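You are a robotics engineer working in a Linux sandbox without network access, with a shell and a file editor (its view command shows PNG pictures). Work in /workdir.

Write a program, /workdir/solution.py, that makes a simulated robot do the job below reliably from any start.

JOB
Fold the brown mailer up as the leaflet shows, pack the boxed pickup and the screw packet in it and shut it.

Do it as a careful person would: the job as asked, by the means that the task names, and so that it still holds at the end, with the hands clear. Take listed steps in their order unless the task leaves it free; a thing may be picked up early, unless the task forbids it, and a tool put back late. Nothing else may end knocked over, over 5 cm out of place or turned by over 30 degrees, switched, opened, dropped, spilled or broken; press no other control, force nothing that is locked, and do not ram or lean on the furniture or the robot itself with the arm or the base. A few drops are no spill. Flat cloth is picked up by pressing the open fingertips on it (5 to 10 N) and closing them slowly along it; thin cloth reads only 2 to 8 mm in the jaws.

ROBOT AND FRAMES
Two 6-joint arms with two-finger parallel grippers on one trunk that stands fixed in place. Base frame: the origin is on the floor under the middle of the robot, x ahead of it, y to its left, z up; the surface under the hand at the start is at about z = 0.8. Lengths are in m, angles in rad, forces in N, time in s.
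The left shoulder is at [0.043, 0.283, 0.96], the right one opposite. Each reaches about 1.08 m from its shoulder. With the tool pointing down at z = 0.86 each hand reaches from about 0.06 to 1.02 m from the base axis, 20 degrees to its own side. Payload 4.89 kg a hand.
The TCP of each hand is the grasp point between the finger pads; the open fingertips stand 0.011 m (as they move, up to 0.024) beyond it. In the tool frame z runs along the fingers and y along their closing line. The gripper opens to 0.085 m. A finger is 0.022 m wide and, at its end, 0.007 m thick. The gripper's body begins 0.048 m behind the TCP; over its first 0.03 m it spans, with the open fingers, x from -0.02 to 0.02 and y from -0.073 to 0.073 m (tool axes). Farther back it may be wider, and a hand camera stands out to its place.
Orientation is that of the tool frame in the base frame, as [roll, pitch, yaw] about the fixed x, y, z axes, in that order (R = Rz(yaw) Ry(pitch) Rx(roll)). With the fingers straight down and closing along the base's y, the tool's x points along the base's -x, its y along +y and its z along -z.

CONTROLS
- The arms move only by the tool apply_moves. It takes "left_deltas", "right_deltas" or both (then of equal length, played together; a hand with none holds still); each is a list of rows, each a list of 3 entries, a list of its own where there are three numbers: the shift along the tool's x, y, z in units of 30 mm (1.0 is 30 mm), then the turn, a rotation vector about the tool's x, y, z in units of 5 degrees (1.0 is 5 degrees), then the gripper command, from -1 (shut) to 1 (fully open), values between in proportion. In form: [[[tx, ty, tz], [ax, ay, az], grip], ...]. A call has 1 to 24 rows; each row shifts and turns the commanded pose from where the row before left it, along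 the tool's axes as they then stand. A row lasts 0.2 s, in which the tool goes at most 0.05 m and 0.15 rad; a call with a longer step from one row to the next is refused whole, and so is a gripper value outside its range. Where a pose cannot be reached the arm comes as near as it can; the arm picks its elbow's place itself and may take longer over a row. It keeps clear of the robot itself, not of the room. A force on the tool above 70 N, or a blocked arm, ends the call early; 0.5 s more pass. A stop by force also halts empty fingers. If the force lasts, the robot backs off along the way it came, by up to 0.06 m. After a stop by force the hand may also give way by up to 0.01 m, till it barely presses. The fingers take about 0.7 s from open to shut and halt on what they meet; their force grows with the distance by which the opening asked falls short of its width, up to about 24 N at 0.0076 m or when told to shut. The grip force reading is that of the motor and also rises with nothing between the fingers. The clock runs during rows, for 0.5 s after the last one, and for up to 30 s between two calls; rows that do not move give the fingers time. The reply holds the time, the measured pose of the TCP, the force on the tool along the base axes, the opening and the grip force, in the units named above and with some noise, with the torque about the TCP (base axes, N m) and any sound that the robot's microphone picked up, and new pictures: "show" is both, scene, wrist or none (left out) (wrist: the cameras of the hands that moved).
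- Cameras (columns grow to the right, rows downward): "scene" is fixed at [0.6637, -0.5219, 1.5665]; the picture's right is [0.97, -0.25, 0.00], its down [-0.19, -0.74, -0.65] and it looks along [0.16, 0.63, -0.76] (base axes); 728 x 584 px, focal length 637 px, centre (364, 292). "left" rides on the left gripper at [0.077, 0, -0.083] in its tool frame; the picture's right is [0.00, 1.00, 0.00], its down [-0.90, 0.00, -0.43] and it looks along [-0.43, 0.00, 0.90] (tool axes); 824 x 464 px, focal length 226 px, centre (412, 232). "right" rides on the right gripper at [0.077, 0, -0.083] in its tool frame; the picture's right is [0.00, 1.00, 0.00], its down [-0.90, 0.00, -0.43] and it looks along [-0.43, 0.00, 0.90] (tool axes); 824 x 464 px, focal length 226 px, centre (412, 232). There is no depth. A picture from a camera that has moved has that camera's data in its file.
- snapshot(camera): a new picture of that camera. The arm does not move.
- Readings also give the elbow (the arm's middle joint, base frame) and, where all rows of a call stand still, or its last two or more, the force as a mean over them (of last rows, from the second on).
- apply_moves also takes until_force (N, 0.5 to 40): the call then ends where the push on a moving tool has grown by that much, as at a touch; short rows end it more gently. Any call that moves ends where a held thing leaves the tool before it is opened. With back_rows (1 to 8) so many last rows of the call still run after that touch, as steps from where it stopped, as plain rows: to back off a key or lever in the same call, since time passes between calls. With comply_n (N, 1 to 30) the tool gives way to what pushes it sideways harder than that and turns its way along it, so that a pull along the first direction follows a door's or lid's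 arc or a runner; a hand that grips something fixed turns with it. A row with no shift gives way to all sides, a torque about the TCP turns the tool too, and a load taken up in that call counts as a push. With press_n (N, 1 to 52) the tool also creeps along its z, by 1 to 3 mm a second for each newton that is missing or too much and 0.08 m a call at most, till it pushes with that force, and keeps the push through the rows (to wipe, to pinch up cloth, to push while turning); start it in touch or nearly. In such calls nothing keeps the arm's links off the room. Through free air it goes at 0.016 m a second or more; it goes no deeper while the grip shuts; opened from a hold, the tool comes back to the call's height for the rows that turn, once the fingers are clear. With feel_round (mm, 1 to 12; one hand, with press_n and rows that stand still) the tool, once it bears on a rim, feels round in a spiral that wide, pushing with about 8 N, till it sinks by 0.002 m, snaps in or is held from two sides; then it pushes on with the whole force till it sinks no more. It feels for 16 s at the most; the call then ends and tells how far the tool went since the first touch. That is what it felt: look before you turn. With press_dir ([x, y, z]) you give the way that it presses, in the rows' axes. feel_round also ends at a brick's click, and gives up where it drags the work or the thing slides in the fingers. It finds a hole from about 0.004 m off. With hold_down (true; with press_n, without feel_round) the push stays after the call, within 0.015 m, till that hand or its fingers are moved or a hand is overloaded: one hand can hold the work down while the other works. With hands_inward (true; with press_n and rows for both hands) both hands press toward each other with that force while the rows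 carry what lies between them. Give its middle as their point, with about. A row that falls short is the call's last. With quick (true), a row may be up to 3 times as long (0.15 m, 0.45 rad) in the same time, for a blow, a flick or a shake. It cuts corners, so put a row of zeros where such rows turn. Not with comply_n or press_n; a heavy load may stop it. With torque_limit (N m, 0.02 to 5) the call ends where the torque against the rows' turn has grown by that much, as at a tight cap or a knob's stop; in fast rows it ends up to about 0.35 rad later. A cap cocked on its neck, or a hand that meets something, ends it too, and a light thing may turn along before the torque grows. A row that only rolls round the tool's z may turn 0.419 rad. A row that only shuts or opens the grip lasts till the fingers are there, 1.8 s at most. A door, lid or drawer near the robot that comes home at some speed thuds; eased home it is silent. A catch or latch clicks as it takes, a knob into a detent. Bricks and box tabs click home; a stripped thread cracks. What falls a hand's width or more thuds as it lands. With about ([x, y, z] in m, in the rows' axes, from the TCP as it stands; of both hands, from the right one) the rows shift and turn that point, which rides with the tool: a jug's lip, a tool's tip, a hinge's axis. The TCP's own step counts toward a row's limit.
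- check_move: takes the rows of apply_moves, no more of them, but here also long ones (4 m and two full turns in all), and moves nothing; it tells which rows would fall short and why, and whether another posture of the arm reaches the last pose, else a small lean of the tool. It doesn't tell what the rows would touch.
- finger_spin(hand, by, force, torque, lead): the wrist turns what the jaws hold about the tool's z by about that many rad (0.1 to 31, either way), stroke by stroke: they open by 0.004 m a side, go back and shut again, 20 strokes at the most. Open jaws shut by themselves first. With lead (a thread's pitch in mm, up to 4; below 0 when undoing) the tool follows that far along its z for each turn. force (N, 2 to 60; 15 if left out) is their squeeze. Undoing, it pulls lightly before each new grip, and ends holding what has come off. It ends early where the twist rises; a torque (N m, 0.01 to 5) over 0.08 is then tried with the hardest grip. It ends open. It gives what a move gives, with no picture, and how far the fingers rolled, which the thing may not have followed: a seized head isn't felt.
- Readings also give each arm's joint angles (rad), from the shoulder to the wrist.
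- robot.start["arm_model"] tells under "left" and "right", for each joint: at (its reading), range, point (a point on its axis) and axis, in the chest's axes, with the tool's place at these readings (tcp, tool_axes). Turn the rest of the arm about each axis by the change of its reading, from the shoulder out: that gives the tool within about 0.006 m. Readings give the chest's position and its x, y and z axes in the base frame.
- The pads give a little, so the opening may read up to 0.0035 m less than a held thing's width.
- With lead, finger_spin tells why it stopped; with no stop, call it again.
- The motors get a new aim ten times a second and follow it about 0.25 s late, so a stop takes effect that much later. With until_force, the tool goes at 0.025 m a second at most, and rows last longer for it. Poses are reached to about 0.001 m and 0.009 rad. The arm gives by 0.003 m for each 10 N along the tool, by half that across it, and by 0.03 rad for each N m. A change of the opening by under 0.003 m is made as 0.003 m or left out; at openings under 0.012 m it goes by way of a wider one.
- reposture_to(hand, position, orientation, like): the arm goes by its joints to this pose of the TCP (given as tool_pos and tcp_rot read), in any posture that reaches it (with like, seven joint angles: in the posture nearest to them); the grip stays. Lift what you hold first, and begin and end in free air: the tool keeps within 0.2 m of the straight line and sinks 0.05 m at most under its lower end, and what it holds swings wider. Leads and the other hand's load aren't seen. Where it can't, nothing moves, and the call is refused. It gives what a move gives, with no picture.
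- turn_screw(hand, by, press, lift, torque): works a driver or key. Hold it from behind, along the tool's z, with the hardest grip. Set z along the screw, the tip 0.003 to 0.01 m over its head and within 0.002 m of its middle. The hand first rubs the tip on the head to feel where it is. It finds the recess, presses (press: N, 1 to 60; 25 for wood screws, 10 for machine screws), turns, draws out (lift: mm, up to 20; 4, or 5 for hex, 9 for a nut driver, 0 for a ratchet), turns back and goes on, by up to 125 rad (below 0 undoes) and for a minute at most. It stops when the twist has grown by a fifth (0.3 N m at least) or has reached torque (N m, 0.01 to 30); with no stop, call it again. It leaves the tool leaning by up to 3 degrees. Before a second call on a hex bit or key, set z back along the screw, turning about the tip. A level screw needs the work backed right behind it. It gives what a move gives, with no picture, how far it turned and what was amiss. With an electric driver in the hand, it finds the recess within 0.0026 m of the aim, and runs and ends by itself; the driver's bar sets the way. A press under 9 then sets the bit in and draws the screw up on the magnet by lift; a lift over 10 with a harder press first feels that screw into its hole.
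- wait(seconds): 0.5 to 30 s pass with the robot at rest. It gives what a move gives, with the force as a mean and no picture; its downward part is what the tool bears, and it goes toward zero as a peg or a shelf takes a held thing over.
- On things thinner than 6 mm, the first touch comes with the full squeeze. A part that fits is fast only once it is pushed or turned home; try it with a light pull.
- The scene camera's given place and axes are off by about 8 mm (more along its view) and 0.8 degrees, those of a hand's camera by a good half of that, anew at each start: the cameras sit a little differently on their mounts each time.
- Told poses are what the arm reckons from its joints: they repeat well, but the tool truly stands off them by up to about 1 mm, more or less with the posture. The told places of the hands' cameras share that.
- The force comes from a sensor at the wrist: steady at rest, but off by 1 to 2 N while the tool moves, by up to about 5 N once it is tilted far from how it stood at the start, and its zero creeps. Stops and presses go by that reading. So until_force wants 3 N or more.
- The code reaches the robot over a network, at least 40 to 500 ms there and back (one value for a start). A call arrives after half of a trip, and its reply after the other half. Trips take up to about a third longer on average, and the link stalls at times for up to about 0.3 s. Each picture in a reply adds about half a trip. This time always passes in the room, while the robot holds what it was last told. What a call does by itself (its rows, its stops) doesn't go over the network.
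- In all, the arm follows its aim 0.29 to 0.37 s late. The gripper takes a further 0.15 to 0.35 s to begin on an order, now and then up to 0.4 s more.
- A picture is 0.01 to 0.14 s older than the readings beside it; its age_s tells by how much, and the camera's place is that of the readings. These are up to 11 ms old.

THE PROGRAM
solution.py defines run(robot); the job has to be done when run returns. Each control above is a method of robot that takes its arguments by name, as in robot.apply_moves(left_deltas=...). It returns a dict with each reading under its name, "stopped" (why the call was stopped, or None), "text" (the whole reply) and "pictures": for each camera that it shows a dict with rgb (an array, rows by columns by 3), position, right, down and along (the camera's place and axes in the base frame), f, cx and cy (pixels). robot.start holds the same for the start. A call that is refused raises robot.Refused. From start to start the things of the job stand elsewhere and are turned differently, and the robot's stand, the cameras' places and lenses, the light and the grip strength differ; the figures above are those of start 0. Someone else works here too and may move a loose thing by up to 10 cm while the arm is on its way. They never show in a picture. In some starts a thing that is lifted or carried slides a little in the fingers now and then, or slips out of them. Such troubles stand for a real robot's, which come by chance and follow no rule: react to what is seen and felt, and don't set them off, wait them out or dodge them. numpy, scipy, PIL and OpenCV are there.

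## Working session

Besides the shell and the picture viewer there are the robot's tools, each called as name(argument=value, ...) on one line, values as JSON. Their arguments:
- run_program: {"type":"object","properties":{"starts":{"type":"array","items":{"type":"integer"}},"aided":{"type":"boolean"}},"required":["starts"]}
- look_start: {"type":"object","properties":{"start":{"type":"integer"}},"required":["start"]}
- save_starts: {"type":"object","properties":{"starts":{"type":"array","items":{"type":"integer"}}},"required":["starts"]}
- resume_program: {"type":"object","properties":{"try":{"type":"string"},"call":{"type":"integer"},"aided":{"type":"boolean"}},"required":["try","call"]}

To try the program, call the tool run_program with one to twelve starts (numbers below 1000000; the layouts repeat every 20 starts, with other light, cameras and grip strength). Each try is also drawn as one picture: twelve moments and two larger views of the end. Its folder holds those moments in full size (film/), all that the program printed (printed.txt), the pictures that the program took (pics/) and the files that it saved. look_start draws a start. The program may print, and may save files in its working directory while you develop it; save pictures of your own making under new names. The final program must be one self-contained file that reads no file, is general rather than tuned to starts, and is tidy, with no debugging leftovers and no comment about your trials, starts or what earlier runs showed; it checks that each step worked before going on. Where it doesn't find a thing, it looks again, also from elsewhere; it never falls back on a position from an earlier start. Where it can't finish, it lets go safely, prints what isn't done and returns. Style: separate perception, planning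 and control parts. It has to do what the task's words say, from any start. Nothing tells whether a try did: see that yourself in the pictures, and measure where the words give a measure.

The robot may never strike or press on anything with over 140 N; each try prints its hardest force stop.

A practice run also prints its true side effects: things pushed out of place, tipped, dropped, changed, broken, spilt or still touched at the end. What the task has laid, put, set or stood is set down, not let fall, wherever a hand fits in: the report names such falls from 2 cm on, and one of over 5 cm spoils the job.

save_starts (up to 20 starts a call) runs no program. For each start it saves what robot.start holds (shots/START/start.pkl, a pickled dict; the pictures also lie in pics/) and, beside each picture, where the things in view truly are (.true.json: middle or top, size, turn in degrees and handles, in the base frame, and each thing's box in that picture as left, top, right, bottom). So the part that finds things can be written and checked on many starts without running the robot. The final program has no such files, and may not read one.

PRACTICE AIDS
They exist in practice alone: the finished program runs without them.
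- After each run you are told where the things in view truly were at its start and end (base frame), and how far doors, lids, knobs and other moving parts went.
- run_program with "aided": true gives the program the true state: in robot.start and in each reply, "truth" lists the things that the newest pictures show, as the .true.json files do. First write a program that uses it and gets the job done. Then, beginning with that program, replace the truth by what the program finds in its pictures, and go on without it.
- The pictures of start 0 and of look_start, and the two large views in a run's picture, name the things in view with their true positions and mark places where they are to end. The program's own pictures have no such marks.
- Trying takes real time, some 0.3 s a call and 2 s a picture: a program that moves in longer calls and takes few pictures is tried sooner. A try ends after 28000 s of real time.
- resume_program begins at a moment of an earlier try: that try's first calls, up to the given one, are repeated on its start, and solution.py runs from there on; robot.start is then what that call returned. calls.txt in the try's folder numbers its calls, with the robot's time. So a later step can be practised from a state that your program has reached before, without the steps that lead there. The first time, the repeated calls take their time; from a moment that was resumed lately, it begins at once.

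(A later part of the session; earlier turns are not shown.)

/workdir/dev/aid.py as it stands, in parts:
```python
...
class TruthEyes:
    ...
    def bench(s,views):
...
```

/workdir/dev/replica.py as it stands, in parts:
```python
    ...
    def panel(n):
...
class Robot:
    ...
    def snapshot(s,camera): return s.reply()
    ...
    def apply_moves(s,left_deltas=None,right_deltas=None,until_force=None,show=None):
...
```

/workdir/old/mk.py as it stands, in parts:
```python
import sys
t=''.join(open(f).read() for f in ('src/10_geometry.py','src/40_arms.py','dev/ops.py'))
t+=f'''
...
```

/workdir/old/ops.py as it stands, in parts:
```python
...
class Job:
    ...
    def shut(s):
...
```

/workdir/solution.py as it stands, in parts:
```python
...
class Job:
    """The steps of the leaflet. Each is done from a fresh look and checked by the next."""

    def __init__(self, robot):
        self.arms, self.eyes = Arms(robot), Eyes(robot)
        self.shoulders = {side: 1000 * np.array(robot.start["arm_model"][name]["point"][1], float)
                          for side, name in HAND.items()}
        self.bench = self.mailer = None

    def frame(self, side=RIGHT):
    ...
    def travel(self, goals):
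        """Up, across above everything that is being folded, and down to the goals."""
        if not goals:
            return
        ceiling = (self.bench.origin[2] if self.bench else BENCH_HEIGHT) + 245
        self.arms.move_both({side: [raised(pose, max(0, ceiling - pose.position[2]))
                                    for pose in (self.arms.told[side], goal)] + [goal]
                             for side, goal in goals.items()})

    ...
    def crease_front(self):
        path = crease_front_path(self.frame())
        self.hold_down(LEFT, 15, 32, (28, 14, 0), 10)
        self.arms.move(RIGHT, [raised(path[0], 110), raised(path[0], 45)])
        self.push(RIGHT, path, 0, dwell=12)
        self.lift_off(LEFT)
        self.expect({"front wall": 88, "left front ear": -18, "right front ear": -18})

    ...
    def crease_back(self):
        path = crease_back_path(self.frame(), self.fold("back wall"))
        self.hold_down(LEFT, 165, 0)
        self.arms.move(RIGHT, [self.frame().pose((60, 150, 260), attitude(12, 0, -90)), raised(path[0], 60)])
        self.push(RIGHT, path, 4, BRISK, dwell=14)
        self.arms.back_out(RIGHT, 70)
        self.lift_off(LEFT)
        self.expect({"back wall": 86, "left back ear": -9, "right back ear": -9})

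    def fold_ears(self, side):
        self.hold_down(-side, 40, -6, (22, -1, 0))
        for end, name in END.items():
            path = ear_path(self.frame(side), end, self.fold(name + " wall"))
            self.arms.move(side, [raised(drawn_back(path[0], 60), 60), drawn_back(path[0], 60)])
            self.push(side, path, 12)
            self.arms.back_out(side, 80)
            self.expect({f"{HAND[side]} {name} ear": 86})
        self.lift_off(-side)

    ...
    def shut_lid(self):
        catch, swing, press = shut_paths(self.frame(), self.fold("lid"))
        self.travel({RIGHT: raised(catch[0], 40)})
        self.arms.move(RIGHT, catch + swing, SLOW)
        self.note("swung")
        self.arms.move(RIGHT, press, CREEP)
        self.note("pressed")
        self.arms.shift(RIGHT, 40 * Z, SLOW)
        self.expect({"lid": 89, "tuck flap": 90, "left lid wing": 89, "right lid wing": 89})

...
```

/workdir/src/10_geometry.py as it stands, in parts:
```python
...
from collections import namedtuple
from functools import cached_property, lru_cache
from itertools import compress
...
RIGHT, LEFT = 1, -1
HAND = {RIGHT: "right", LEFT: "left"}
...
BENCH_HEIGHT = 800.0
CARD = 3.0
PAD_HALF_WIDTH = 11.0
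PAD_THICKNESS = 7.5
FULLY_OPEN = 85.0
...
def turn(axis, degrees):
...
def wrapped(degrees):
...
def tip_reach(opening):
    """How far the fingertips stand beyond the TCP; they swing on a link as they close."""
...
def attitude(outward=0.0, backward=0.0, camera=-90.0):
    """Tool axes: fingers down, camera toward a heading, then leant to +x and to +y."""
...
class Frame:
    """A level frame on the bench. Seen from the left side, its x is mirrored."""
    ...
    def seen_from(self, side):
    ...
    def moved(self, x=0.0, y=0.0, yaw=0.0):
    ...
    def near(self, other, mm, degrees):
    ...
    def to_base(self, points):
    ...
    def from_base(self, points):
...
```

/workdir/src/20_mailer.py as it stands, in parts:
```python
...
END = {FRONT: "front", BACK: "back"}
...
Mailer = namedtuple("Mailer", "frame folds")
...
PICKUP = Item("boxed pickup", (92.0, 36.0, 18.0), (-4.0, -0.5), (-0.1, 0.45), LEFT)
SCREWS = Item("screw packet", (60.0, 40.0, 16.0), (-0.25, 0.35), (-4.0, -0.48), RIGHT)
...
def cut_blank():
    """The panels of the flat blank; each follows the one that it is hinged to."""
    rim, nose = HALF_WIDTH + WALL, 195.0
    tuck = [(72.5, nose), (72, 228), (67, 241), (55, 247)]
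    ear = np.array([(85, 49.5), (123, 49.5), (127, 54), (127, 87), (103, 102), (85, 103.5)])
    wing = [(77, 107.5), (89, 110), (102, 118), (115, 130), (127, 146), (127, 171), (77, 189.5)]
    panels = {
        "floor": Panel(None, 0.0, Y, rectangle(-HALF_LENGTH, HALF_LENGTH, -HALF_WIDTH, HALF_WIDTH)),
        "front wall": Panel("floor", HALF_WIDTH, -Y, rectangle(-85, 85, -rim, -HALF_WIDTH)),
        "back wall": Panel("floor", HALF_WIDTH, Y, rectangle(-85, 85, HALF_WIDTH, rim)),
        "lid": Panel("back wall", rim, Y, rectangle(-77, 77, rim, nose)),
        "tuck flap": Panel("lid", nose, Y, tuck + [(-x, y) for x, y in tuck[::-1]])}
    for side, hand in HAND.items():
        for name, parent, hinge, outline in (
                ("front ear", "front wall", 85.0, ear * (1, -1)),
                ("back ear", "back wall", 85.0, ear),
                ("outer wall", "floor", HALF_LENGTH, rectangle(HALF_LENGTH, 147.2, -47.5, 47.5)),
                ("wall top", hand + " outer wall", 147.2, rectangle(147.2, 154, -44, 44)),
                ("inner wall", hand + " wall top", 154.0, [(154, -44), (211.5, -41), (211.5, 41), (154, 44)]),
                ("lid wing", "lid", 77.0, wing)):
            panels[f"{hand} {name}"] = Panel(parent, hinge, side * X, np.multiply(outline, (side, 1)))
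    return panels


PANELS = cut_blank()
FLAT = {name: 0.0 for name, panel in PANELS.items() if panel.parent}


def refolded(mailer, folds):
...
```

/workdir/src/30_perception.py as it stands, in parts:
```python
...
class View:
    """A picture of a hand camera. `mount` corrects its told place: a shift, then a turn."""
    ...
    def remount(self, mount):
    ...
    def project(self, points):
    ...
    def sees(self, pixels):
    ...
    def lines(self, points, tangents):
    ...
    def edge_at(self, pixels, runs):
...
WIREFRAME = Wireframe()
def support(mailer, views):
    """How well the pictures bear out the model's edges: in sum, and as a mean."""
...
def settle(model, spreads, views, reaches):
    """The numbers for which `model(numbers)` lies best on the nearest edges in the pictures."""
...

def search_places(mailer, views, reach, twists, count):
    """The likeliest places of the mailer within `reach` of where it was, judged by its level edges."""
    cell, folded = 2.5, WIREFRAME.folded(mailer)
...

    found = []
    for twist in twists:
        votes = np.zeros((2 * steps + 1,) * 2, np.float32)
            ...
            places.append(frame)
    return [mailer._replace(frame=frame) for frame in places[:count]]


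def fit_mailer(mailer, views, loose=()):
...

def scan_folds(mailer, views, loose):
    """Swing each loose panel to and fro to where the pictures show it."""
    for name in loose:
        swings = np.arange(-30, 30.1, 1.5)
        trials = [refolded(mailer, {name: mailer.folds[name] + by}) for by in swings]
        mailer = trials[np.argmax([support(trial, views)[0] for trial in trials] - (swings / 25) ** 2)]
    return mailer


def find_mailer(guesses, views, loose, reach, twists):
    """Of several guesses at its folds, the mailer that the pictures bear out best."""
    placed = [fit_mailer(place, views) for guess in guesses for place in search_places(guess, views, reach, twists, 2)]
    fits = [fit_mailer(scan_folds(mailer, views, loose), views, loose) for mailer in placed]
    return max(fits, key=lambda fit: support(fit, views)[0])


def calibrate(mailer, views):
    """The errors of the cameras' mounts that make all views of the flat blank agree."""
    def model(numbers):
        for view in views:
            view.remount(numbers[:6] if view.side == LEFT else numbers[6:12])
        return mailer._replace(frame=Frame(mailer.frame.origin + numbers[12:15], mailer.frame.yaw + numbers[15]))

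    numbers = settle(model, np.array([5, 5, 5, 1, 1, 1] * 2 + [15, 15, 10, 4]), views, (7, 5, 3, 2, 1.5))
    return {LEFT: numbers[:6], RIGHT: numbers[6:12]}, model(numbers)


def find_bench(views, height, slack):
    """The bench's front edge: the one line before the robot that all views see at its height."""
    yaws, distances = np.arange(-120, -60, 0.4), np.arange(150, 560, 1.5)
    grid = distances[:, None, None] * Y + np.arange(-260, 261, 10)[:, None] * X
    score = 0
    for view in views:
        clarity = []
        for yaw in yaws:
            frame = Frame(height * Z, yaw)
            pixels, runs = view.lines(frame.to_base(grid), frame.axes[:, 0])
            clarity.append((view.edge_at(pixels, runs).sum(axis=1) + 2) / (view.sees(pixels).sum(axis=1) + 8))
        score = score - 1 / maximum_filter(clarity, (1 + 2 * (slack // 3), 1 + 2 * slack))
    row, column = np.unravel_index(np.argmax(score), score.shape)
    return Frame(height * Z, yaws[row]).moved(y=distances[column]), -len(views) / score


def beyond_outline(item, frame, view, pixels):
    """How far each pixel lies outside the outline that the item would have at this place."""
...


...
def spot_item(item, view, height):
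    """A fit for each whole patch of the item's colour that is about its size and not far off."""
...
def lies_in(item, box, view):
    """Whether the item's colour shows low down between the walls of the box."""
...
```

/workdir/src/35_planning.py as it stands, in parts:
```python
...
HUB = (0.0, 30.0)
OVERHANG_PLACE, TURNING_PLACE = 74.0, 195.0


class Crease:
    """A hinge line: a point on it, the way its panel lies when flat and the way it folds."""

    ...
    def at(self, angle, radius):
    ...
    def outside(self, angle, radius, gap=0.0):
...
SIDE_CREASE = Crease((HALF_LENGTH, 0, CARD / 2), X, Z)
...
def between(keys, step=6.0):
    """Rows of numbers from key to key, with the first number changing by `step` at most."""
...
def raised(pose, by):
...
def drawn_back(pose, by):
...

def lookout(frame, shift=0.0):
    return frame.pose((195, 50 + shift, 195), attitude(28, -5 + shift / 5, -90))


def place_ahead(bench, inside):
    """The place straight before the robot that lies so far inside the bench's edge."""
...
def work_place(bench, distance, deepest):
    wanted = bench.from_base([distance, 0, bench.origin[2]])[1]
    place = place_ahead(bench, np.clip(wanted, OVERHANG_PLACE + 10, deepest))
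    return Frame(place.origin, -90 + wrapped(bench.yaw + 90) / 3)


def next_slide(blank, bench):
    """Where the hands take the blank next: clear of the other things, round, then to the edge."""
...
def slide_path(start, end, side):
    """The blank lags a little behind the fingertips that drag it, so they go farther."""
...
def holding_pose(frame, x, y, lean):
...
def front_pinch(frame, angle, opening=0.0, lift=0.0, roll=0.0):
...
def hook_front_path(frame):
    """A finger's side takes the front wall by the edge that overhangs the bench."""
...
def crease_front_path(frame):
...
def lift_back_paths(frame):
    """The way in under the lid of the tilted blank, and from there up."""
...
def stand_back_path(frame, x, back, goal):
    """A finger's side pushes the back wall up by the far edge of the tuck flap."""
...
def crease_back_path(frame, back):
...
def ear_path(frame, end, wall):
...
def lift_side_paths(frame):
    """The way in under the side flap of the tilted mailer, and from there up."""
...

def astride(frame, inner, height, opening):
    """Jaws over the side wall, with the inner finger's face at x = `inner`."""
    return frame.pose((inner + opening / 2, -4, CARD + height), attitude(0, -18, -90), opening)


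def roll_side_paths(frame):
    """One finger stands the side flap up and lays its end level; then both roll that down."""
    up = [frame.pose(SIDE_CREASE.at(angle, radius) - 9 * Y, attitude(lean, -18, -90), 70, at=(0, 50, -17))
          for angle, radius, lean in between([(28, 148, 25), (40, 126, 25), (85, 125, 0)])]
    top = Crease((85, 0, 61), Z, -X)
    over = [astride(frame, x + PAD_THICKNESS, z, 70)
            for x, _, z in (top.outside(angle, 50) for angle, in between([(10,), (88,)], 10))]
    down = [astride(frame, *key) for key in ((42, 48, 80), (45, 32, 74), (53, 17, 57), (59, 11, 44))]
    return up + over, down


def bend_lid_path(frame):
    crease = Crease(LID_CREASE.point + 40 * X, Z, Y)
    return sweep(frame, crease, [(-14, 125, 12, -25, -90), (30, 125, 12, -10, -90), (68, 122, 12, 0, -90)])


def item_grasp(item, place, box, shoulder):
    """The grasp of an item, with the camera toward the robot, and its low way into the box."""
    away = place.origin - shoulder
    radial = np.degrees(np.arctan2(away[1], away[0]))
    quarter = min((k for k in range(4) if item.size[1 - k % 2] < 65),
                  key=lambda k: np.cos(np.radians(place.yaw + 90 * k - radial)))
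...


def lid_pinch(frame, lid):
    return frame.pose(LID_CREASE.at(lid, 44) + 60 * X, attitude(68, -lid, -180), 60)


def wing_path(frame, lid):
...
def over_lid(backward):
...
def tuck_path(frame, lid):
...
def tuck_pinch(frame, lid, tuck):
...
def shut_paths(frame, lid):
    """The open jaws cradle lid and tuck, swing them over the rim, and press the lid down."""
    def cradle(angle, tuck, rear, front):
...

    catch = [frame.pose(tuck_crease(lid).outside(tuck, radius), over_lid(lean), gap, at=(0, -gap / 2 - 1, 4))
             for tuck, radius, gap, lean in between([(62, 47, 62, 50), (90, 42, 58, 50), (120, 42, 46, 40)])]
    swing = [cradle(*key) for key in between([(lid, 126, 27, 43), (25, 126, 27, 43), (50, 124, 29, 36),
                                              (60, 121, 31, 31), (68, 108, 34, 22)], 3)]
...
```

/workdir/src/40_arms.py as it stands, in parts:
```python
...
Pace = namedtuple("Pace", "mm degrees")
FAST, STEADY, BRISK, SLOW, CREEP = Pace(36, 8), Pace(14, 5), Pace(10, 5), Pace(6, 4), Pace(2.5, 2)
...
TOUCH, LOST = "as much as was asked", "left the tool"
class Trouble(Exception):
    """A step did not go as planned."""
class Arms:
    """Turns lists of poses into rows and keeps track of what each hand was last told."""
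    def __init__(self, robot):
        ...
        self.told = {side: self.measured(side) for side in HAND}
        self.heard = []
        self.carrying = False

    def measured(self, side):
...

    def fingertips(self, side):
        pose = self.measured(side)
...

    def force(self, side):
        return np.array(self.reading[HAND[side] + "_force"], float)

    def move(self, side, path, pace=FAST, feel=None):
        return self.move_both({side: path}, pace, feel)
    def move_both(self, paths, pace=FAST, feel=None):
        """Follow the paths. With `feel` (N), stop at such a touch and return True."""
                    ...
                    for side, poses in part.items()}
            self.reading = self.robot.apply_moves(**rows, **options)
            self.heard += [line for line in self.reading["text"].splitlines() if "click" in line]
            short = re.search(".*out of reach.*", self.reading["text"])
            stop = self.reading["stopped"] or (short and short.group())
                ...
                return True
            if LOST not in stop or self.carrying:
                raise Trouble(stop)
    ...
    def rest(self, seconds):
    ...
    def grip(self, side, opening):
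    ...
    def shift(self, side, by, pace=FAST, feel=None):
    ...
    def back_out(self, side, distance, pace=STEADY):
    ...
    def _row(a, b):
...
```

```bash
cd /workdir && cp -r src old/src_aided && cp dev/aid.py old/ && python3 - <<'E'
p='src/30_perception.py'; t=open(p).read()
a=t.index('def scan_folds'); b=t.index('def find_bench')
t=t[:a]+'''def scan_folds(mailer, views, loose):
    """Swing each loose panel through its range; it takes clear edges to move one far."""
    for name, (low, high) in loose.items():
        angles = np.arange(low, high, 2.0)
        doubt = 1.5 * len(views) * np.minimum(((angles - mailer.folds[name]) / 25) ** 2, 1)
        trials = [refolded(mailer, {name: angle}) for angle in angles]
        mailer = trials[np.argmax([support(trial, views)[0] for trial in trials] - doubt)]
    return mailer


def find_mailer(guesses, views, reach, twist, loose=()):
    """Of several guesses at its folds, the mailer that the pictures bear out best."""
    fits = [fit_mailer(place, views) for guess in guesses for place in search_places(guess, views, reach, twist)]
    if loose:
        fits = [fit_mailer(scan_folds(fit, views, loose), views, loose) for fit in fits]
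    return max(fits, key=lambda fit: support(fit, views)[0])


def shows(mailer, views):
    return support(mailer, views)[1] > 0.5


def track_mailer(before, hoped, views):
    """The mailer after a step that may or may not have done what was hoped, or None."""
    worked = [name for name in FLAT if abs(hoped.folds[name] - before.folds[name]) > 5]
    guesses = [hoped] + [refolded(hoped, side_folds(side, SPRUNG)) for side in HAND if f"{HAND[side]} wall top" in worked]
    guesses += [before] if worked or not before.frame.near(hoped.frame, 20, 5) else []
    swaying = [name for name in ("front wall", "back wall", "lid", "tuck flap") if abs(hoped.folds[name]) > 10]
    loose = {name: np.sort([before.folds[name], hoped.folds[name]]) + (-22, 18)
             for name in FLAT if name in worked + swaying}
    for reach, twist in ((45, 12), (160, 60)):
        found = find_mailer(guesses, views, reach, twist, loose)
        if shows(found, views):
            return found
    return None


def has_moved(mailer, view):
    here, best = fit_mailer(mailer, [view]), find_mailer([mailer], [view], 120, 30)
    return support(best, [view])[0] > max(support(here, [view])[0], 0) + 8 and not best.frame.near(mailer.frame, 9, 4)


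def find_blank(views):
    """Before the cameras are calibrated their views don't agree, so each is searched alone."""
    guess = Mailer(Frame((680, 0, BENCH_HEIGHT), 0), FLAT)
    fits = [(find_mailer([guess], [view], 340, 180), view) for view in views]
    return max(fits, key=lambda fit: support(fit[0], fit[1:])[0])[0]


def calibrate(blank, views):
    """The errors of the cameras' mounts, and the blank's place, on which all views of it agree."""
    def model(numbers):
        for view in views:
            view.remount(numbers[:6] if view.side == LEFT else numbers[6:12])
        return blank._replace(frame=Frame(blank.frame.origin + numbers[12:15], blank.frame.yaw + numbers[15]))

    def pixels(mailers):
        return np.ravel([view.project(mailer.frame.to_base(WIREFRAME.points[WIREFRAME.panel == 0][::8]))
                         for mailer, view in zip(mailers, views)])

    spreads = np.array([5, 5, 5, 1, 1, 1] * 2 + [15, 15, 10, 4])
    seen = pixels([find_mailer([blank], [view], 45, 6) for view in views])
    rough = least_squares(lambda trial: np.append(trial / spreads, (pixels([model(trial)] * len(views)) - seen) / 4),
                          0 * spreads, x_scale=spreads, loss="soft_l1").x
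    numbers = rough + settle(lambda change: model(rough + change), spreads, views, (6, 4, 3, 2, 1.5))
    return {LEFT: numbers[:6], RIGHT: numbers[6:12]}, model(numbers)


'''+t[b:]
a=t.index('def find_bench'); b=t.index('def beyond_outline')
t=t[:a]+'''def find_bench(views, height):
    """The bench's front edge, or None: the one line before the robot that all views see at its height."""
    yaws, distances = np.arange(-120, -60, 0.4), np.arange(150, 560, 1.5)
    grid = distances[:, None, None] * Y + np.arange(-260, 261, 10)[:, None] * X
    faintness = 0
    for view in views:
        clarity = []
        for yaw in yaws:
            frame = Frame(height * Z, yaw)
            pixels, runs = view.lines(frame.to_base(grid), frame.axes[:, 0])
            clarity.append((view.edge_at(pixels, runs).sum(axis=1) + 2) / (view.sees(pixels).sum(axis=1) + 8))
        faintness = faintness + 2 / (clarity + maximum_filter(clarity, 3)) / len(views)
    row, column = np.unravel_index(np.argmin(faintness), faintness.shape)
    return Frame(height * Z, yaws[row]).moved(y=distances[column]) if faintness.min() < 2.7 else None


'''+t[b:]
t=t.replace('def search_places(mailer, views, reach, twists, count):\n    """The likeliest places of','def search_places(mailer, views, reach, most_twist):\n    """The two likeliest places of').replace('for twist in twists:','for twist in range(-most_twist, most_twist + 1, 2):').replace('places[:count]','places[:2]')
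t=t.rstrip('\n')+'''


class Eyes:
    """Takes pictures with the hand cameras and keeps what is known of their mounts."""

    def __init__(self, robot):
        self.robot = robot
        self.mounts = {side: np.zeros(6) for side in HAND}

    def view(self, side):
        return View(side, self.robot.snapshot(camera=HAND[side])["pictures"][HAND[side]], self.mounts[side])

    def views(self):
        return [self.view(side) for side in HAND]

'''
open(p,'w').write(t)

p='src/20_mailer.py'; t=open(p).read()
t=t.replace('if panel.parent}\n','if panel.parent}\nLOCKED, SPRUNG = (89.5, 82.0, 97.5), (51.0, 42.0, 66.0)\n').rstrip('\n')+'''


def side_folds(side, angles):
    return {f"{HAND[side]} {name}": angle for name, angle in zip(("outer wall", "wall top", "inner wall"), angles)}

'''
open(p,'w').write(t)

p='src/35_planning.py'; t=open(p).read()
t='\n'+t.lstrip('\n')
t=t.replace('''    place = place_ahead(bench, np.clip(wanted, OVERHANG_PLACE + 10, deepest))
    return Frame(place.origin, -90 + wrapped(bench.yaw + 90) / 3)
''','''    return Frame(place_ahead(bench, np.clip(wanted, OVERHANG_PLACE + 10, deepest)).origin, -90)
''')
a=t.index('def astride'); b=t.index('def bend_lid_path')
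t=t[:a]+'''def astride(frame, inner, height, opening):
    """Jaws over the side wall, with the inner finger's face at x = `inner`."""
    return frame.pose((inner + opening / 2, -4, CARD + height), attitude(0, -18, -90), opening)


def lay_over_path(frame):
    """One finger stands the side flap up and lays its end level."""
    up = [frame.pose(SIDE_CREASE.at(angle, radius) - 9 * Y, attitude(lean, -18, -90), 70, at=(0, 50, -17))
          for angle, radius, lean in between([(28, 148, 25), (40, 126, 25), (85, 125, 0)])]
    top = Crease((85, 0, 61), Z, -X)
    return up + [astride(frame, x + PAD_THICKNESS, z, 70)
                 for x, _, z in (top.outside(angle, 50) for angle, in between([(10,), (88,)], 10))]


def lay_over_again_path(frame):
    """The same for a flap that has sprung out, curled: the outer finger stands it up."""
    up = [frame.pose(SIDE_CREASE.outside(angle, radius) - 4 * Y, attitude(lean, -18, -90), gap, at=(0, -gap / 2, 0))
          for angle, radius, gap, lean in between([(38, 45, 85, 38), (60, 42, 80, 35), (82, 38, 64, 28)])]
    return up + [frame.pose((42, -4, 53), attitude(12, -18, -90), 66, at=(0, 33, 0))]


def roll_down_path(frame):
    return [astride(frame, *key) for key in ((42, 48, 80), (45, 32, 74), (53, 17, 57), (59, 11, 44))]


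'''+t[b:]
a=t.index('def item_grasp'); b=t.index('def lid_pinch')
t=t[:a]+'''def toward(place, shoulder):
    """A frame at the place, with y pointing away from the shoulder."""
    away = place.origin - shoulder
    return Frame(place.origin, np.degrees(np.arctan2(away[1], away[0])) - 90)


def plan_grasp(item, place, shoulder):
    """The camera stays on the robot's side of the hand, which leans back to reach far."""
    radial = toward(place, shoulder)
    quarter = min((k for k in range(4) if item.size[1 - k % 2] < 65),
                  key=lambda k: place.moved(yaw=90 * k).axes[:, 0] @ radial.axes[:, 1])
    width, frame = item.size[1 - quarter % 2], place.moved(yaw=90 * quarter)
    lean = np.interp(-radial.from_base(shoulder)[1], (740, 870), (-5, 15))
    axes = attitude(-lean * frame.axes[:, 0] @ radial.axes[:, 1], 0, 0)
    pose = frame.pose((0, 0, GRASP_HEIGHT), axes, width)._replace(opening=min(FULLY_OPEN, width + 26))
    return Grasp(pose._replace(position=pose.position + radial.axes @ (0, -40, 130)), pose, width,
                 turn(Z, -90 * (quarter % 2)) @ axes)


def way_into_box(frame, grasp):
    """Round the lid and over the side wall, low, so that nothing can fall far."""
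    return [frame.pose((x, y, z + GRASP_HEIGHT), grasp.laid, grasp.width)._replace(opening=grasp.width - 9)
            for x, y, z in ((240, 200, 42), (220, 0, 42), (160, 0, 76), (0, 0, 76), (0, 0, 0))]


'''+t[b:]
t=t.replace('OVERHANG_PLACE, TURNING_PLACE = 74.0, 195.0\n','OVERHANG_PLACE, TURNING_PLACE = 74.0, 195.0\nGRASP_HEIGHT = 6.0\n\nGrasp = namedtuple("Grasp", "hover pose width laid")\n')
t=t.replace('''over_lid(lean), gap, at=(0, -gap / 2 - 1, 4))
             for tuck, radius, gap, lean in between([(62, 47, 62, 50), (90, 42, 58, 50), (120, 42, 46, 40)])]
    swing = [cradle(*key) for key in between([(lid, 126, 27, 43), (25, 126, 27, 43),''','''over_lid(lean - lid), gap, at=(0, -gap / 2 - 1, 4))
             for tuck, radius, gap, lean in between([(62, 47, 62, 20), (90, 42, 58, 20), (120, 42, 46, 10)])]
    swing = [cradle(*key) for key in between([(lid, 126, 27, 43), (max(lid, 25), 126, 27, 43),''')
open(p,'w').write(t.rstrip('\n')+'\n\n')

p='src/40_arms.py'; t=open(p).read()
t=t.replace('''        self.heard = []
        self.carrying = False
''','''        self.clicked = False
        self.holding = {}
''').replace('''            self.reading = self.robot.apply_moves(**rows, **options)
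            self.heard += [line for line in self.reading["text"].splitlines() if "click" in line]
''','''            self.reading = self.robot.apply_moves(**rows, **options)
            self.clicked |= "click" in self.reading["text"]
''').replace('if LOST not in stop or self.carrying:','if LOST not in stop or any(f"{HAND[side]} hand" in stop for side in self.holding):')
a=t.index('    def fingertips'); b=t.index('    def force')
t=t[:a]+t[b:]
t=t.replace('''    def move(self, side,''','''    def reaches(self, side, pose):
        rows = {HAND[side] + "_deltas": [self._row(self.told[side], pose)]}
        return "short" not in self.robot.check_move(**rows)["text"]

    def move(self, side,''')
open(p,'w').write(t.rstrip('\n')+'\n\n\n')
p='src/10_geometry.py'; t=open(p).read()
t=t.replace('from functools','from contextlib import suppress\nfrom functools').replace('cached_property, lru_cache','cached_property, lru_cache, partial')
t='''"""Fold the brown mailer, pack the boxed pickup and the screw packet in it, and shut it.

Lengths are in mm and angles in degrees throughout.
"""
'''+t
open(p,'w').write(t.rstrip('\n')+'\n\n')
E
cat > src/50_job.py <<'E'
Step = namedtuple("Step", "name do done")
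ATTEMPTS = 4


class Job:
    """The steps of the leaflet. Each is done from a fresh look and checked by the next."""

    def __init__(self, robot):
        self.arms, self.eyes = Arms(robot), Eyes(robot)
        self.shoulders = {side: 1000 * np.array(robot.start["arm_model"][name]["point"][1], float)
                          for side, name in HAND.items()}
        self.level = BENCH_HEIGHT
        self.bench = self.mailer = self.last_seen = None
        self.packed = []

    def frame(self, side=RIGHT):
        return self.mailer.frame.seen_from(side)

    def ahead(self, side):
        return Frame(self.level * Z, -90, side)

    def fold(self, name):
        return self.mailer.folds[name]

    def expect(self, folds=(), frame=None):
        self.mailer = Mailer(frame or self.mailer.frame, {**self.mailer.folds, **dict(folds)})

    # Looking

    def travel(self, goals):
        """Up, across above everything that is being folded, and down to the goals."""
        self.arms.move_both({side: [raised(pose, max(0, self.level + 245 - pose.position[2]))
                                    for pose in (self.arms.told[side], goal)] + [goal]
                             for side, goal in goals.items()})

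    def views_from(self, frame, stations):
        views = []
        for point, lean, opening in stations:
            self.travel({side: frame.seen_from(side).pose(point, attitude(*lean), opening) for side in HAND})
            views += self.eyes.views()
        return views

    def over_mailer(self, nearest, farthest, offset=0.0):
        x, y, _ = self.frame().moved(*HUB).origin
        return Frame((np.clip(x + offset, nearest, farthest), np.clip(y, -150, 150), self.level), -90)

    def survey(self):
        """Find the blank, calibrate the cameras on it, and find the edge of the bench."""
        for x, y in ((0, 0), (50, 40), (-50, -30), (0, 80)):
            wide = self.views_from(self.ahead(RIGHT).moved(x, y), SURVEY_STATIONS)
            self.mailer = find_blank(wide[-2:])
            close = self.views_from(self.over_mailer(430, 760), CALIBRATION_STATIONS)
            mounts, blank = calibrate(self.mailer, close)
            if not all(shows(blank, close[first:first + 2]) for first in range(0, len(close), 2)):
                continue
            for view in wide:
                view.remount(mounts[view.side])
            self.eyes.mounts, self.level = mounts, blank.frame.origin[2]
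            self.mailer = self.last_seen = blank
            self.bench = find_bench(wide[:-2], self.level)
            if self.bench:
                return
        raise Trouble("the blank or the edge of the bench isn't to be seen")

    def look(self):
        for offset in (0, 100, -100):
            stand = self.over_mailer(400, 690, offset)
            views = self.views_from(stand, look_stations(stand))
            found = track_mailer(self.last_seen, self.mailer, views)
            if found:
                self.mailer = self.last_seen = found
                self.packed = [item for item in (PICKUP, SCREWS)
                               if all(lies_in(item, found.frame, view) for view in views[-2:])]
                return
        raise Trouble("the mailer isn't to be seen")

    def glance(self, side):
        if has_moved(self.mailer, self.eyes.view(side)):
            raise Trouble("the mailer isn't where it was")

    def spot(self, item, near=None):
        fits = [fit for fit in spot_item(item, self.eyes.view(item.hand), self.level)
                if fit[0] > 0.7 or (near and fit[0] > 0.6 and fit[1].near(near, 20, 360))]
        return max(fits, key=lambda fit: fit[0])[1] if fits else None

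    def find(self, item):
        for point, lean, opening in ITEM_STATIONS:
            self.travel({item.hand: self.ahead(item.hand).pose(point, attitude(*lean), opening)})
            place = self.spot(item)
            if place:
                return place
        raise Trouble(f"the {item.name} isn't to be seen")

    # Ways of handling card

    def drag(self, paths, force):
        """Press shut fingertips on what lies under the paths' beginnings and draw it along them."""
        arms = self.arms
        free = {side: arms.force(side)[2] for side in paths}
        height = {side: -0.5 for side in paths}
        for _ in range(8):
            arms.move_both({side: [raised(paths[side][0], height[side])] * 3 for side in paths}, STEADY)
            missing = {side: force - (arms.force(side)[2] - free[side]) for side in paths}
            if max(map(abs, missing.values())) < force / 5:
                break
            height = {side: height[side] - missing[side] / 3 for side in paths}
        arms.move_both({side: [raised(pose, height[side]) for pose in paths[side][1:]] for side in paths}, STEADY)
        arms.move_both({side: raised(arms.told[side], 30) for side in paths}, STEADY)

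    def hold_down(self, side, x, y, lean=(28, 0, 0), push=11):
        pose = holding_pose(self.frame(side), x, y, lean)
        self.arms.move(side, [raised(pose, 130), raised(pose, 80)])
        self.glance(-side)
        self.press_down(side, pose, push)

    def press_down(self, side, pose, push=11):
        self.arms.move(side, raised(pose, 5), STEADY)
        self.arms.move(side, raised(pose, -push), CREEP)

    def lift_off(self, side):
        self.arms.shift(side, 100 * Z, STEADY)

    def pinch(self, side, pose, far=50, farther=120):
        self.arms.move(side, [drawn_back(pose, farther), drawn_back(pose, far)])
        if not self.arms.holding:
            self.glance(-side)
        self.arms.move(side, pose, STEADY)
        self.arms.grip(side, 0)
        self.arms.holding[side] = None

    def pinch_front(self, side):
        self.pinch(side, drawn_back(front_pinch(self.frame(side), self.fold("front wall"), 30), 1))

    def unpinch(self, side, far=90):
        del self.arms.holding[side]
        self.arms.grip(side, 25)
        self.arms.back_out(side, far)

    def push(self, side, path, back_to, pace=SLOW, dwell=0):
        """Fold along the path, let the crease set, then let the panel spring back against the finger."""
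        self.arms.move(side, path[0], STEADY)
        self.arms.move(side, path, pace)
        if dwell:
            self.arms.rest(dwell)
        self.arms.move(side, path[back_to:][::-1], STEADY)

    def set_down(self, side, lowest):
        """Lower a held item until it bears on something, and let go of it."""
        grasp = self.arms.holding.pop(side)
        self.arms.move(side, lowest, CREEP, feel=3.5)
        self.arms.shift(side, 1.5 * Z)
        self.arms.grip(side, grasp.width + 4)
        self.arms.shift(side, 60 * Z, STEADY)

    def let_go(self):
        """Leave whatever the hands are at, gently: first the working hand, then the holding one."""
        arms = self.arms
        for side in sorted(HAND, key=lambda hand: hand in arms.holding):
            pose = arms.told[side]
            with suppress(Trouble):
                if arms.holding.get(side) and arms.measured(side).opening > pose.opening + 3:
                    self.set_down(side, raised(pose, self.level + tip_reach(pose.opening) + 3 - pose.position[2]))
                elif pose.position[2] < self.level + 200:
                    arms.holding.pop(side, None)
                    arms.grip(side, max(pose.opening, 25))
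                    arms.back_out(side, 70)
        arms.holding.clear()

    # The steps

    def slide_to_edge(self):
        for _ in range(12):
            stroke = next_slide(self.frame(), self.bench)
            if stroke is None:
                return
            start, end = stroke
            paths = {side: slide_path(start, end, side) for side in HAND}
            self.arms.move_both({side: raised(path[0], 60) for side, path in paths.items()})
            self.glance(RIGHT)
            self.drag(paths, 10)
            self.expect(frame=Frame(end.origin, self.frame().yaw + end.yaw - start.yaw).moved(-HUB[0], -HUB[1]))
            self.look()
        raise Trouble("the blank doesn't slide to the edge of the bench")

    def lift_front(self):
        self.slide_to_edge()
        path = hook_front_path(self.frame())
        self.hold_down(LEFT, 15, 3, (28, 6, 0))
        self.arms.move(RIGHT, [raised(path[0], 120), raised(path[0], 35)])
        if self.arms.move(RIGHT, path[0], SLOW, feel=6):
            self.bench = self.bench.moved(y=-15)
            raise Trouble("the front wall doesn't overhang the bench")
        self.arms.move(RIGHT, path[1:], SLOW)
        self.lift_off(LEFT)
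        self.expect({"front wall": 47})

    def crease_front(self):
        path = crease_front_path(self.frame())
        self.hold_down(LEFT, 15, 32, (28, 14, 0), 10)
        self.expect({"front wall": 88, "left front ear": -18, "right front ear": -18})
        self.arms.move(RIGHT, [raised(path[0], 110), raised(path[0], 45)])
        self.push(RIGHT, path, 0, dwell=12)
        self.lift_off(LEFT)

    def carry(self, place):
        front = self.fold("front wall")
        self.pinch_front(LEFT)
        self.arms.move(LEFT, front_pinch(self.frame(LEFT), front, lift=2), SLOW)
        self.expect(frame=place)
        self.arms.move(LEFT, [front_pinch(self.frame(LEFT), front, lift=lift) for lift in (2, 0)], STEADY)
        self.unpinch(LEFT)

    def lift_back(self):
        """Tilt the blank by its front wall, get a finger under the lid, and swing that up."""
        arms, frame, front = self.arms, self.frame(LEFT), self.fold("front wall")
        under, up = lift_back_paths(self.frame())
        hold = holding_pose(frame, 35, -24, (0, -12, -90))
        self.pinch_front(LEFT)
        self.expect({"back wall": 43})
        arms.move(LEFT, front_pinch(frame, front, lift=2), SLOW)
        arms.move(LEFT, [front_pinch(frame, front - 14 * third, lift=2 + 2.7 * third) for third in (1, 2, 3)], SLOW)
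        arms.move(RIGHT, [raised(under[0], 130), raised(under[0], 30)])
        arms.move(RIGHT, under, STEADY)
        arms.move(LEFT, [front_pinch(frame, front - 25, lift=5), front_pinch(frame, front - 8)], SLOW)
        self.unpinch(LEFT, 50)
        arms.move(LEFT, [raised(hold, 130), raised(hold, 80)])
        self.press_down(LEFT, hold)
        self.push(RIGHT, up, 4, BRISK)
        arms.shift(RIGHT, self.frame().axes @ (60, 20, 0))
        arms.move(RIGHT, lookout(self.frame()))
        self.lift_off(LEFT)

    def crease_back(self):
        path = crease_back_path(self.frame(), self.fold("back wall"))
        self.hold_down(LEFT, 165, 0)
        self.expect({"back wall": 86, "left back ear": -10, "right back ear": -10})
        self.arms.move(RIGHT, [self.frame().pose((60, 150, 260), attitude(12, 0, -90)), raised(path[0], 60)])
        self.push(RIGHT, path, 4, BRISK, dwell=14)
        self.arms.back_out(RIGHT, 70)
        self.lift_off(LEFT)

    def open_ears(self, side):
        return [end for end, name in END.items() if self.fold(f"{HAND[side]} {name} ear") < 68]

    def fold_ears(self, side):
        self.hold_down(-side, 40, -6, (22, -1, 0))
        for end in self.open_ears(side):
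            path = ear_path(self.frame(side), end, self.fold(END[end] + " wall"))
            self.expect({f"{HAND[side]} {END[end]} ear": 84})
            self.arms.move(side, [raised(drawn_back(path[0], 60), 60), drawn_back(path[0], 60)])
            self.push(side, path, 12)
            self.arms.back_out(side, 80)
        self.lift_off(-side)

    def lift_side(self, side):
        """Tip the mailer by its front wall, get a finger under the side flap, and swing that up."""
        arms, other, front = self.arms, self.frame(-side), self.fold("front wall")
        under, up = lift_side_paths(self.frame(side))
        sag = 0 if self.locked(-side) else 18
        self.pinch_front(-side)
        self.expect({HAND[side] + " outer wall": 42})
        arms.move(-side, [front_pinch(other, front - sag / 2, lift=15, roll=4),
                          front_pinch(other, front - sag, lift=30 + sag / 3, roll=8)], SLOW)
        arms.move(side, under[:2])
        arms.move(side, under[2:], STEADY)
        arms.move(-side, [front_pinch(other, front), front_pinch(other, 89 + sag / 2, lift=-2)], SLOW)
        self.push(side, up, 3)
        arms.back_out(side, 60)
        self.unpinch(-side, 70)

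    def locked(self, side):
        outer, top, inner = map(self.fold, side_folds(side, LOCKED))
        return outer > 80 and top + inner > 155

    def roll_side(self, side):
        """The tab only finds its slot while the front and back walls stand square."""
        arms, frame = self.arms, self.frame(side)
        curled = self.fold(HAND[side] + " inner wall") > 25
        over = lay_over_again_path(frame) if curled else lay_over_path(frame)
        square = stand_back_path(frame, 50, min(self.fold("back wall"), 82), 100)
        self.pinch_front(-side)
        self.expect({**side_folds(side, LOCKED), "front wall": 88, "back wall": 88})
        arms.move(-side, front_pinch(self.frame(-side), 90, lift=-2), SLOW)
        self.travel({side: raised(square[0], 25)})
        self.push(side, square, 1, STEADY)
        self.travel({side: lookout(frame)})
        arms.move(side, [raised(over[0], 70)] * 2)
        arms.move(side, over[0], STEADY)
        arms.move(side, over, SLOW)
        self.lock_tab(side)
        self.unpinch(-side)

    def lock_tab(self, side):
        """Roll the inner wall down and stroke the double wall until its tab clicks; then seat it."""
        arms, frame = self.arms, self.frame(side)
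        arms.clicked = False
        arms.move(side, roll_down_path(frame), CREEP)
        for opening in (9.8, 10.6, 9.0, 10.2, 8.0):
            arms.move(side, [astride(frame, 76, 15, 16)] + [astride(frame, 80, 19, opening)] * 3, SLOW)
            arms.move(side, [astride(frame, 80, 4, opening)] * 4, Pace(1.5, 1))
            if arms.clicked:
                break
        arms.move(side, [astride(frame, 72, 9, 25)] * 3)
        arms.back_out(side, 80)
        if arms.clicked:
            top = frame.pose((80, -20, 62), attitude(0, -6, 0))
            arms.move(side, [raised(top, 25)] * 4)
            arms.move(side, raised(top, -6), CREEP)
            arms.move(side, raised(top, 25), STEADY)

    def bend_lid_back(self):
        """The lid has to lean back to leave room for the packing hand."""
        path = bend_lid_path(self.frame(LEFT))
        self.pinch_front(RIGHT)
        self.expect({"lid": -30})
        self.arms.move(LEFT, [raised(self.arms.told[LEFT], 60), raised(path[0], 70)])
        self.push(LEFT, path, 4, BRISK)
        self.unpinch(RIGHT)

    def draw_nearer(self, item, place):
        path = draw_nearer_path(item, place, self.shoulders[item.hand])
        self.arms.move(item.hand, [drawn_back(path[0], 120), raised(path[0], 40)])
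        self.drag({item.hand: path}, 6)

    def reach_for(self, item):
        """Come down over an item in stages, and begin again whenever it is seen elsewhere."""
        side, place = item.hand, None
        for _ in range(6):
            place = place or self.find(item)
            grasp = plan_grasp(item, place, self.shoulders[side])
            if not self.arms.reaches(side, raised(grasp.pose, 70)):
                self.draw_nearer(item, place)
                place = None
                continue
            self.arms.move(side, grasp.hover)
            aimed, place = place, self.spot(item, place)
            if not (place and alike(place, aimed, 15, 10)):
                continue
            self.arms.move(side, raised(plan_grasp(item, place, self.shoulders[side]).pose, 40))
            aimed, place = place, self.spot(item, place)
            if place and alike(place, aimed, 6, 5):
                return plan_grasp(item, place, self.shoulders[side])
            self.arms.move(side, grasp.hover)
        raise Trouble(f"the {item.name} can't be reached")

    def pack(self, item):
        arms, side = self.arms, item.hand
        grasp = self.reach_for(item)
        way = way_into_box(self.frame(side), grasp)
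        arms.move(side, grasp.pose, STEADY)
        arms.grip(side, way[0].opening)
        if abs(arms.measured(side).opening - grasp.width) > 6:
            raise Trouble(f"the {item.name} isn't between the fingers")
        arms.holding[side] = grasp
        arms.shift(side, 40 * Z, STEADY)
        arms.move(side, way[:1], CARRYING)
        self.glance(-side)
        arms.move(side, way[1:-1], CARRYING)
        arms.move(side, raised(way[-1], 36), STEADY)
        self.set_down(side, way[-1])

    def fold_wing(self, side):
        path = wing_path(self.frame(side), self.fold("lid"))
        self.expect({HAND[side] + " lid wing": 85})
        self.arms.move(side, [drawn_back(path[0], 60), drawn_back(path[0], 30)])
        self.push(side, path, 11)
        self.arms.back_out(side, 50)

    def fold_right_wing(self):
        self.pinch(LEFT, lid_pinch(self.frame(LEFT), self.fold("lid")), 85, 115)
        self.fold_wing(RIGHT)
        self.unpinch(LEFT)

    def fold_tuck(self):
        path = tuck_path(self.frame(), self.fold("lid"))
        self.pinch(LEFT, lid_pinch(self.frame(LEFT), self.fold("lid")), 85, 115)
        self.expect({"tuck flap": 66})
        self.travel({RIGHT: raised(path[0], 55)})
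        self.push(RIGHT, path + path[-1:] * 8, 9)
        self.arms.shift(RIGHT, 40 * Z, STEADY)
        self.unpinch(LEFT)

    def fold_left_wing(self):
        pose = tuck_pinch(self.frame(), self.fold("lid"), self.fold("tuck flap"))
        self.travel({RIGHT: drawn_back(pose, 75)})
        self.pinch(RIGHT, pose, 45, 75)
        self.arms.shift(RIGHT, -2 * Z)
        self.fold_wing(LEFT)
        self.arms.shift(RIGHT, 2 * Z)
        self.unpinch(RIGHT, 55)

    def shut_lid(self):
        if self.fold("lid") > 50:
            raise Trouble("the lid is caught part way")
        side = RIGHT if wrapped(self.frame().yaw) < -86 else LEFT
        catch, swing, press = shut_paths(self.frame(side), self.fold("lid"))
        self.travel({side: raised(catch[0], 40)})
        self.glance(-side)
        self.expect({"lid": 89.5, "tuck flap": 89.5, "left lid wing": 89, "right lid wing": 89})
        self.arms.move(side, catch + swing, SLOW)
        self.arms.move(side, press, CREEP)
        self.arms.shift(side, 40 * Z, SLOW)

    def steps(self):
        def folding(name, do, panel, low, high=180):
            return Step(name, do, lambda: low < self.fold(panel) < high)

        def placing(name, distance, deepest):
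            place = work_place(self.bench, distance, deepest)
            return Step(name, partial(self.carry, place), lambda: self.frame().near(place, 25, 5))

        yield folding("lift the front wall", self.lift_front, "front wall", 28)
        yield folding("stand the front wall up", self.crease_front, "front wall", 74)
        yield placing("draw the blank in from the edge", 450, 190)
        yield folding("lift the back wall", self.lift_back, "back wall", 28)
        yield folding("stand the back wall up", self.crease_back, "back wall", 74)
        yield placing("bring the mailer between the hands", 510, 290)
        for side, hand in HAND.items():
            yield Step(f"fold the {hand} ears in", partial(self.fold_ears, side),
                       lambda side=side: not self.open_ears(side))
        for side, hand in HAND.items():
            yield folding(f"lift the {hand} side wall", partial(self.lift_side, side), f"{hand} outer wall", 32)
            yield Step(f"lock the {hand} side wall", partial(self.roll_side, side), partial(self.locked, side))
        yield placing("set the box straight", 510, 290)
        yield folding("lean the lid back", self.bend_lid_back, "lid", -90, -18)
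        for item in (PICKUP, SCREWS):
            yield Step(f"pack the {item.name}", partial(self.pack, item), lambda item=item: item in self.packed)
        yield folding("fold the lid's right wing", self.fold_right_wing, "right lid wing", 72)
        yield folding("fold the tuck flap", self.fold_tuck, "tuck flap", 50)
        yield folding("fold the lid's left wing", self.fold_left_wing, "left lid wing", 72)
        yield Step("shut the lid", self.shut_lid, lambda: self.fold("lid") > 84 and self.fold("tuck flap") > 78)

    def carry_out(self, step):
        for _ in range(ATTEMPTS):
            if step.done():
                return
            try:
                step.do()
            except Trouble as trouble:
                print(f"While trying to {step.name}: {trouble}")
                self.let_go()
            self.look()
        if not step.done():
            raise Trouble(f"{ATTEMPTS} attempts to {step.name} failed")


def run(robot):
    job, steps = Job(robot), []
    try:
        job.survey()
        steps = list(job.steps())
        while steps:
            job.carry_out(steps[0])
            del steps[0]
        print("The mailer is folded, packed and shut.")
    except (Trouble, robot.Refused) as trouble:
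        job.let_go()
        print(f"Stopped: {trouble}. Not done: {', '.join(step.name for step in steps) or 'the whole job'}.")
E
python3 - <<'E'
p='src/35_planning.py'; t=open(p).read()
t=t.replace('''def lookout(frame, shift=0.0):
    return frame.pose((195, 50 + shift, 195), attitude(28, -5 + shift / 5, -90))
''','''def lookout(frame):
    return frame.pose((195, 50, 195), attitude(28, -5, -90))


def look_stations(stand):
    """From before the mailer, or behind it where the robot is in the way; then from beside it."""
    first = ((195, -60, 195), (28, -21), 0) if stand.origin[0] > 460 else ((195, 100, 195), (28, 11), 0)
    return first, ((195, 20, 195), (28, -5), 0)
''')
t=t.replace('Grasp = namedtuple','''# Stations of the hands for pictures: fingertips, attitude and opening.
SURVEY_STATIONS = (((190, 430, 290), (10, 10), 85), ((190, 560, 290), (10, 25), 85), ((190, 640, 280), (10, -20), 85))
CALIBRATION_STATIONS = (((195, 50, 195), (28, -5, -90), 0), ((90, 0, 130), (25, 0, 0), 0),
                        ((190, 0, 110), (25, 0, -170), 0), ((130, 40, 170), (15, 0, -90), 0))
ITEM_STATIONS = (((190, 700, 250), (0, -25), 85), ((330, 680, 250), (5, -20), 85), ((70, 720, 250), (10, -25), 85),
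                 ((260, 560, 250), (10, -5), 85), ((130, 760, 250), (15, 0), 85))

Grasp = namedtuple''')
t=t.replace('def way_into_box','''def draw_nearer_path(item, place, shoulder):
    return [toward(place, shoulder).pose((0, y, item.size[2]), attitude(0, -35), at=(PAD_HALF_WIDTH, 0, 0))
            for y in (0, -80)]


def way_into_box''')
open(p,'w').write(t)
E
grep -n "check_move" -A3 runs/017_start13/solution.py | head -12
```

```text
177:        try: t=robot.check_move(**{HAND[h]+'_deltas':[a._row(a.told[h],p)] for h,p in P.items()})['text']
178-        except robot.Refused as e: t='refused '+str(e)
179-        out.append(({h:tuple(p) for h,p in P.items()},t))
180-    pickle.dump((start,{h:tuple(p) for h,p in a.told.items()},robot.start['arm_model'],out),open('checks.pkl','wb'))
```

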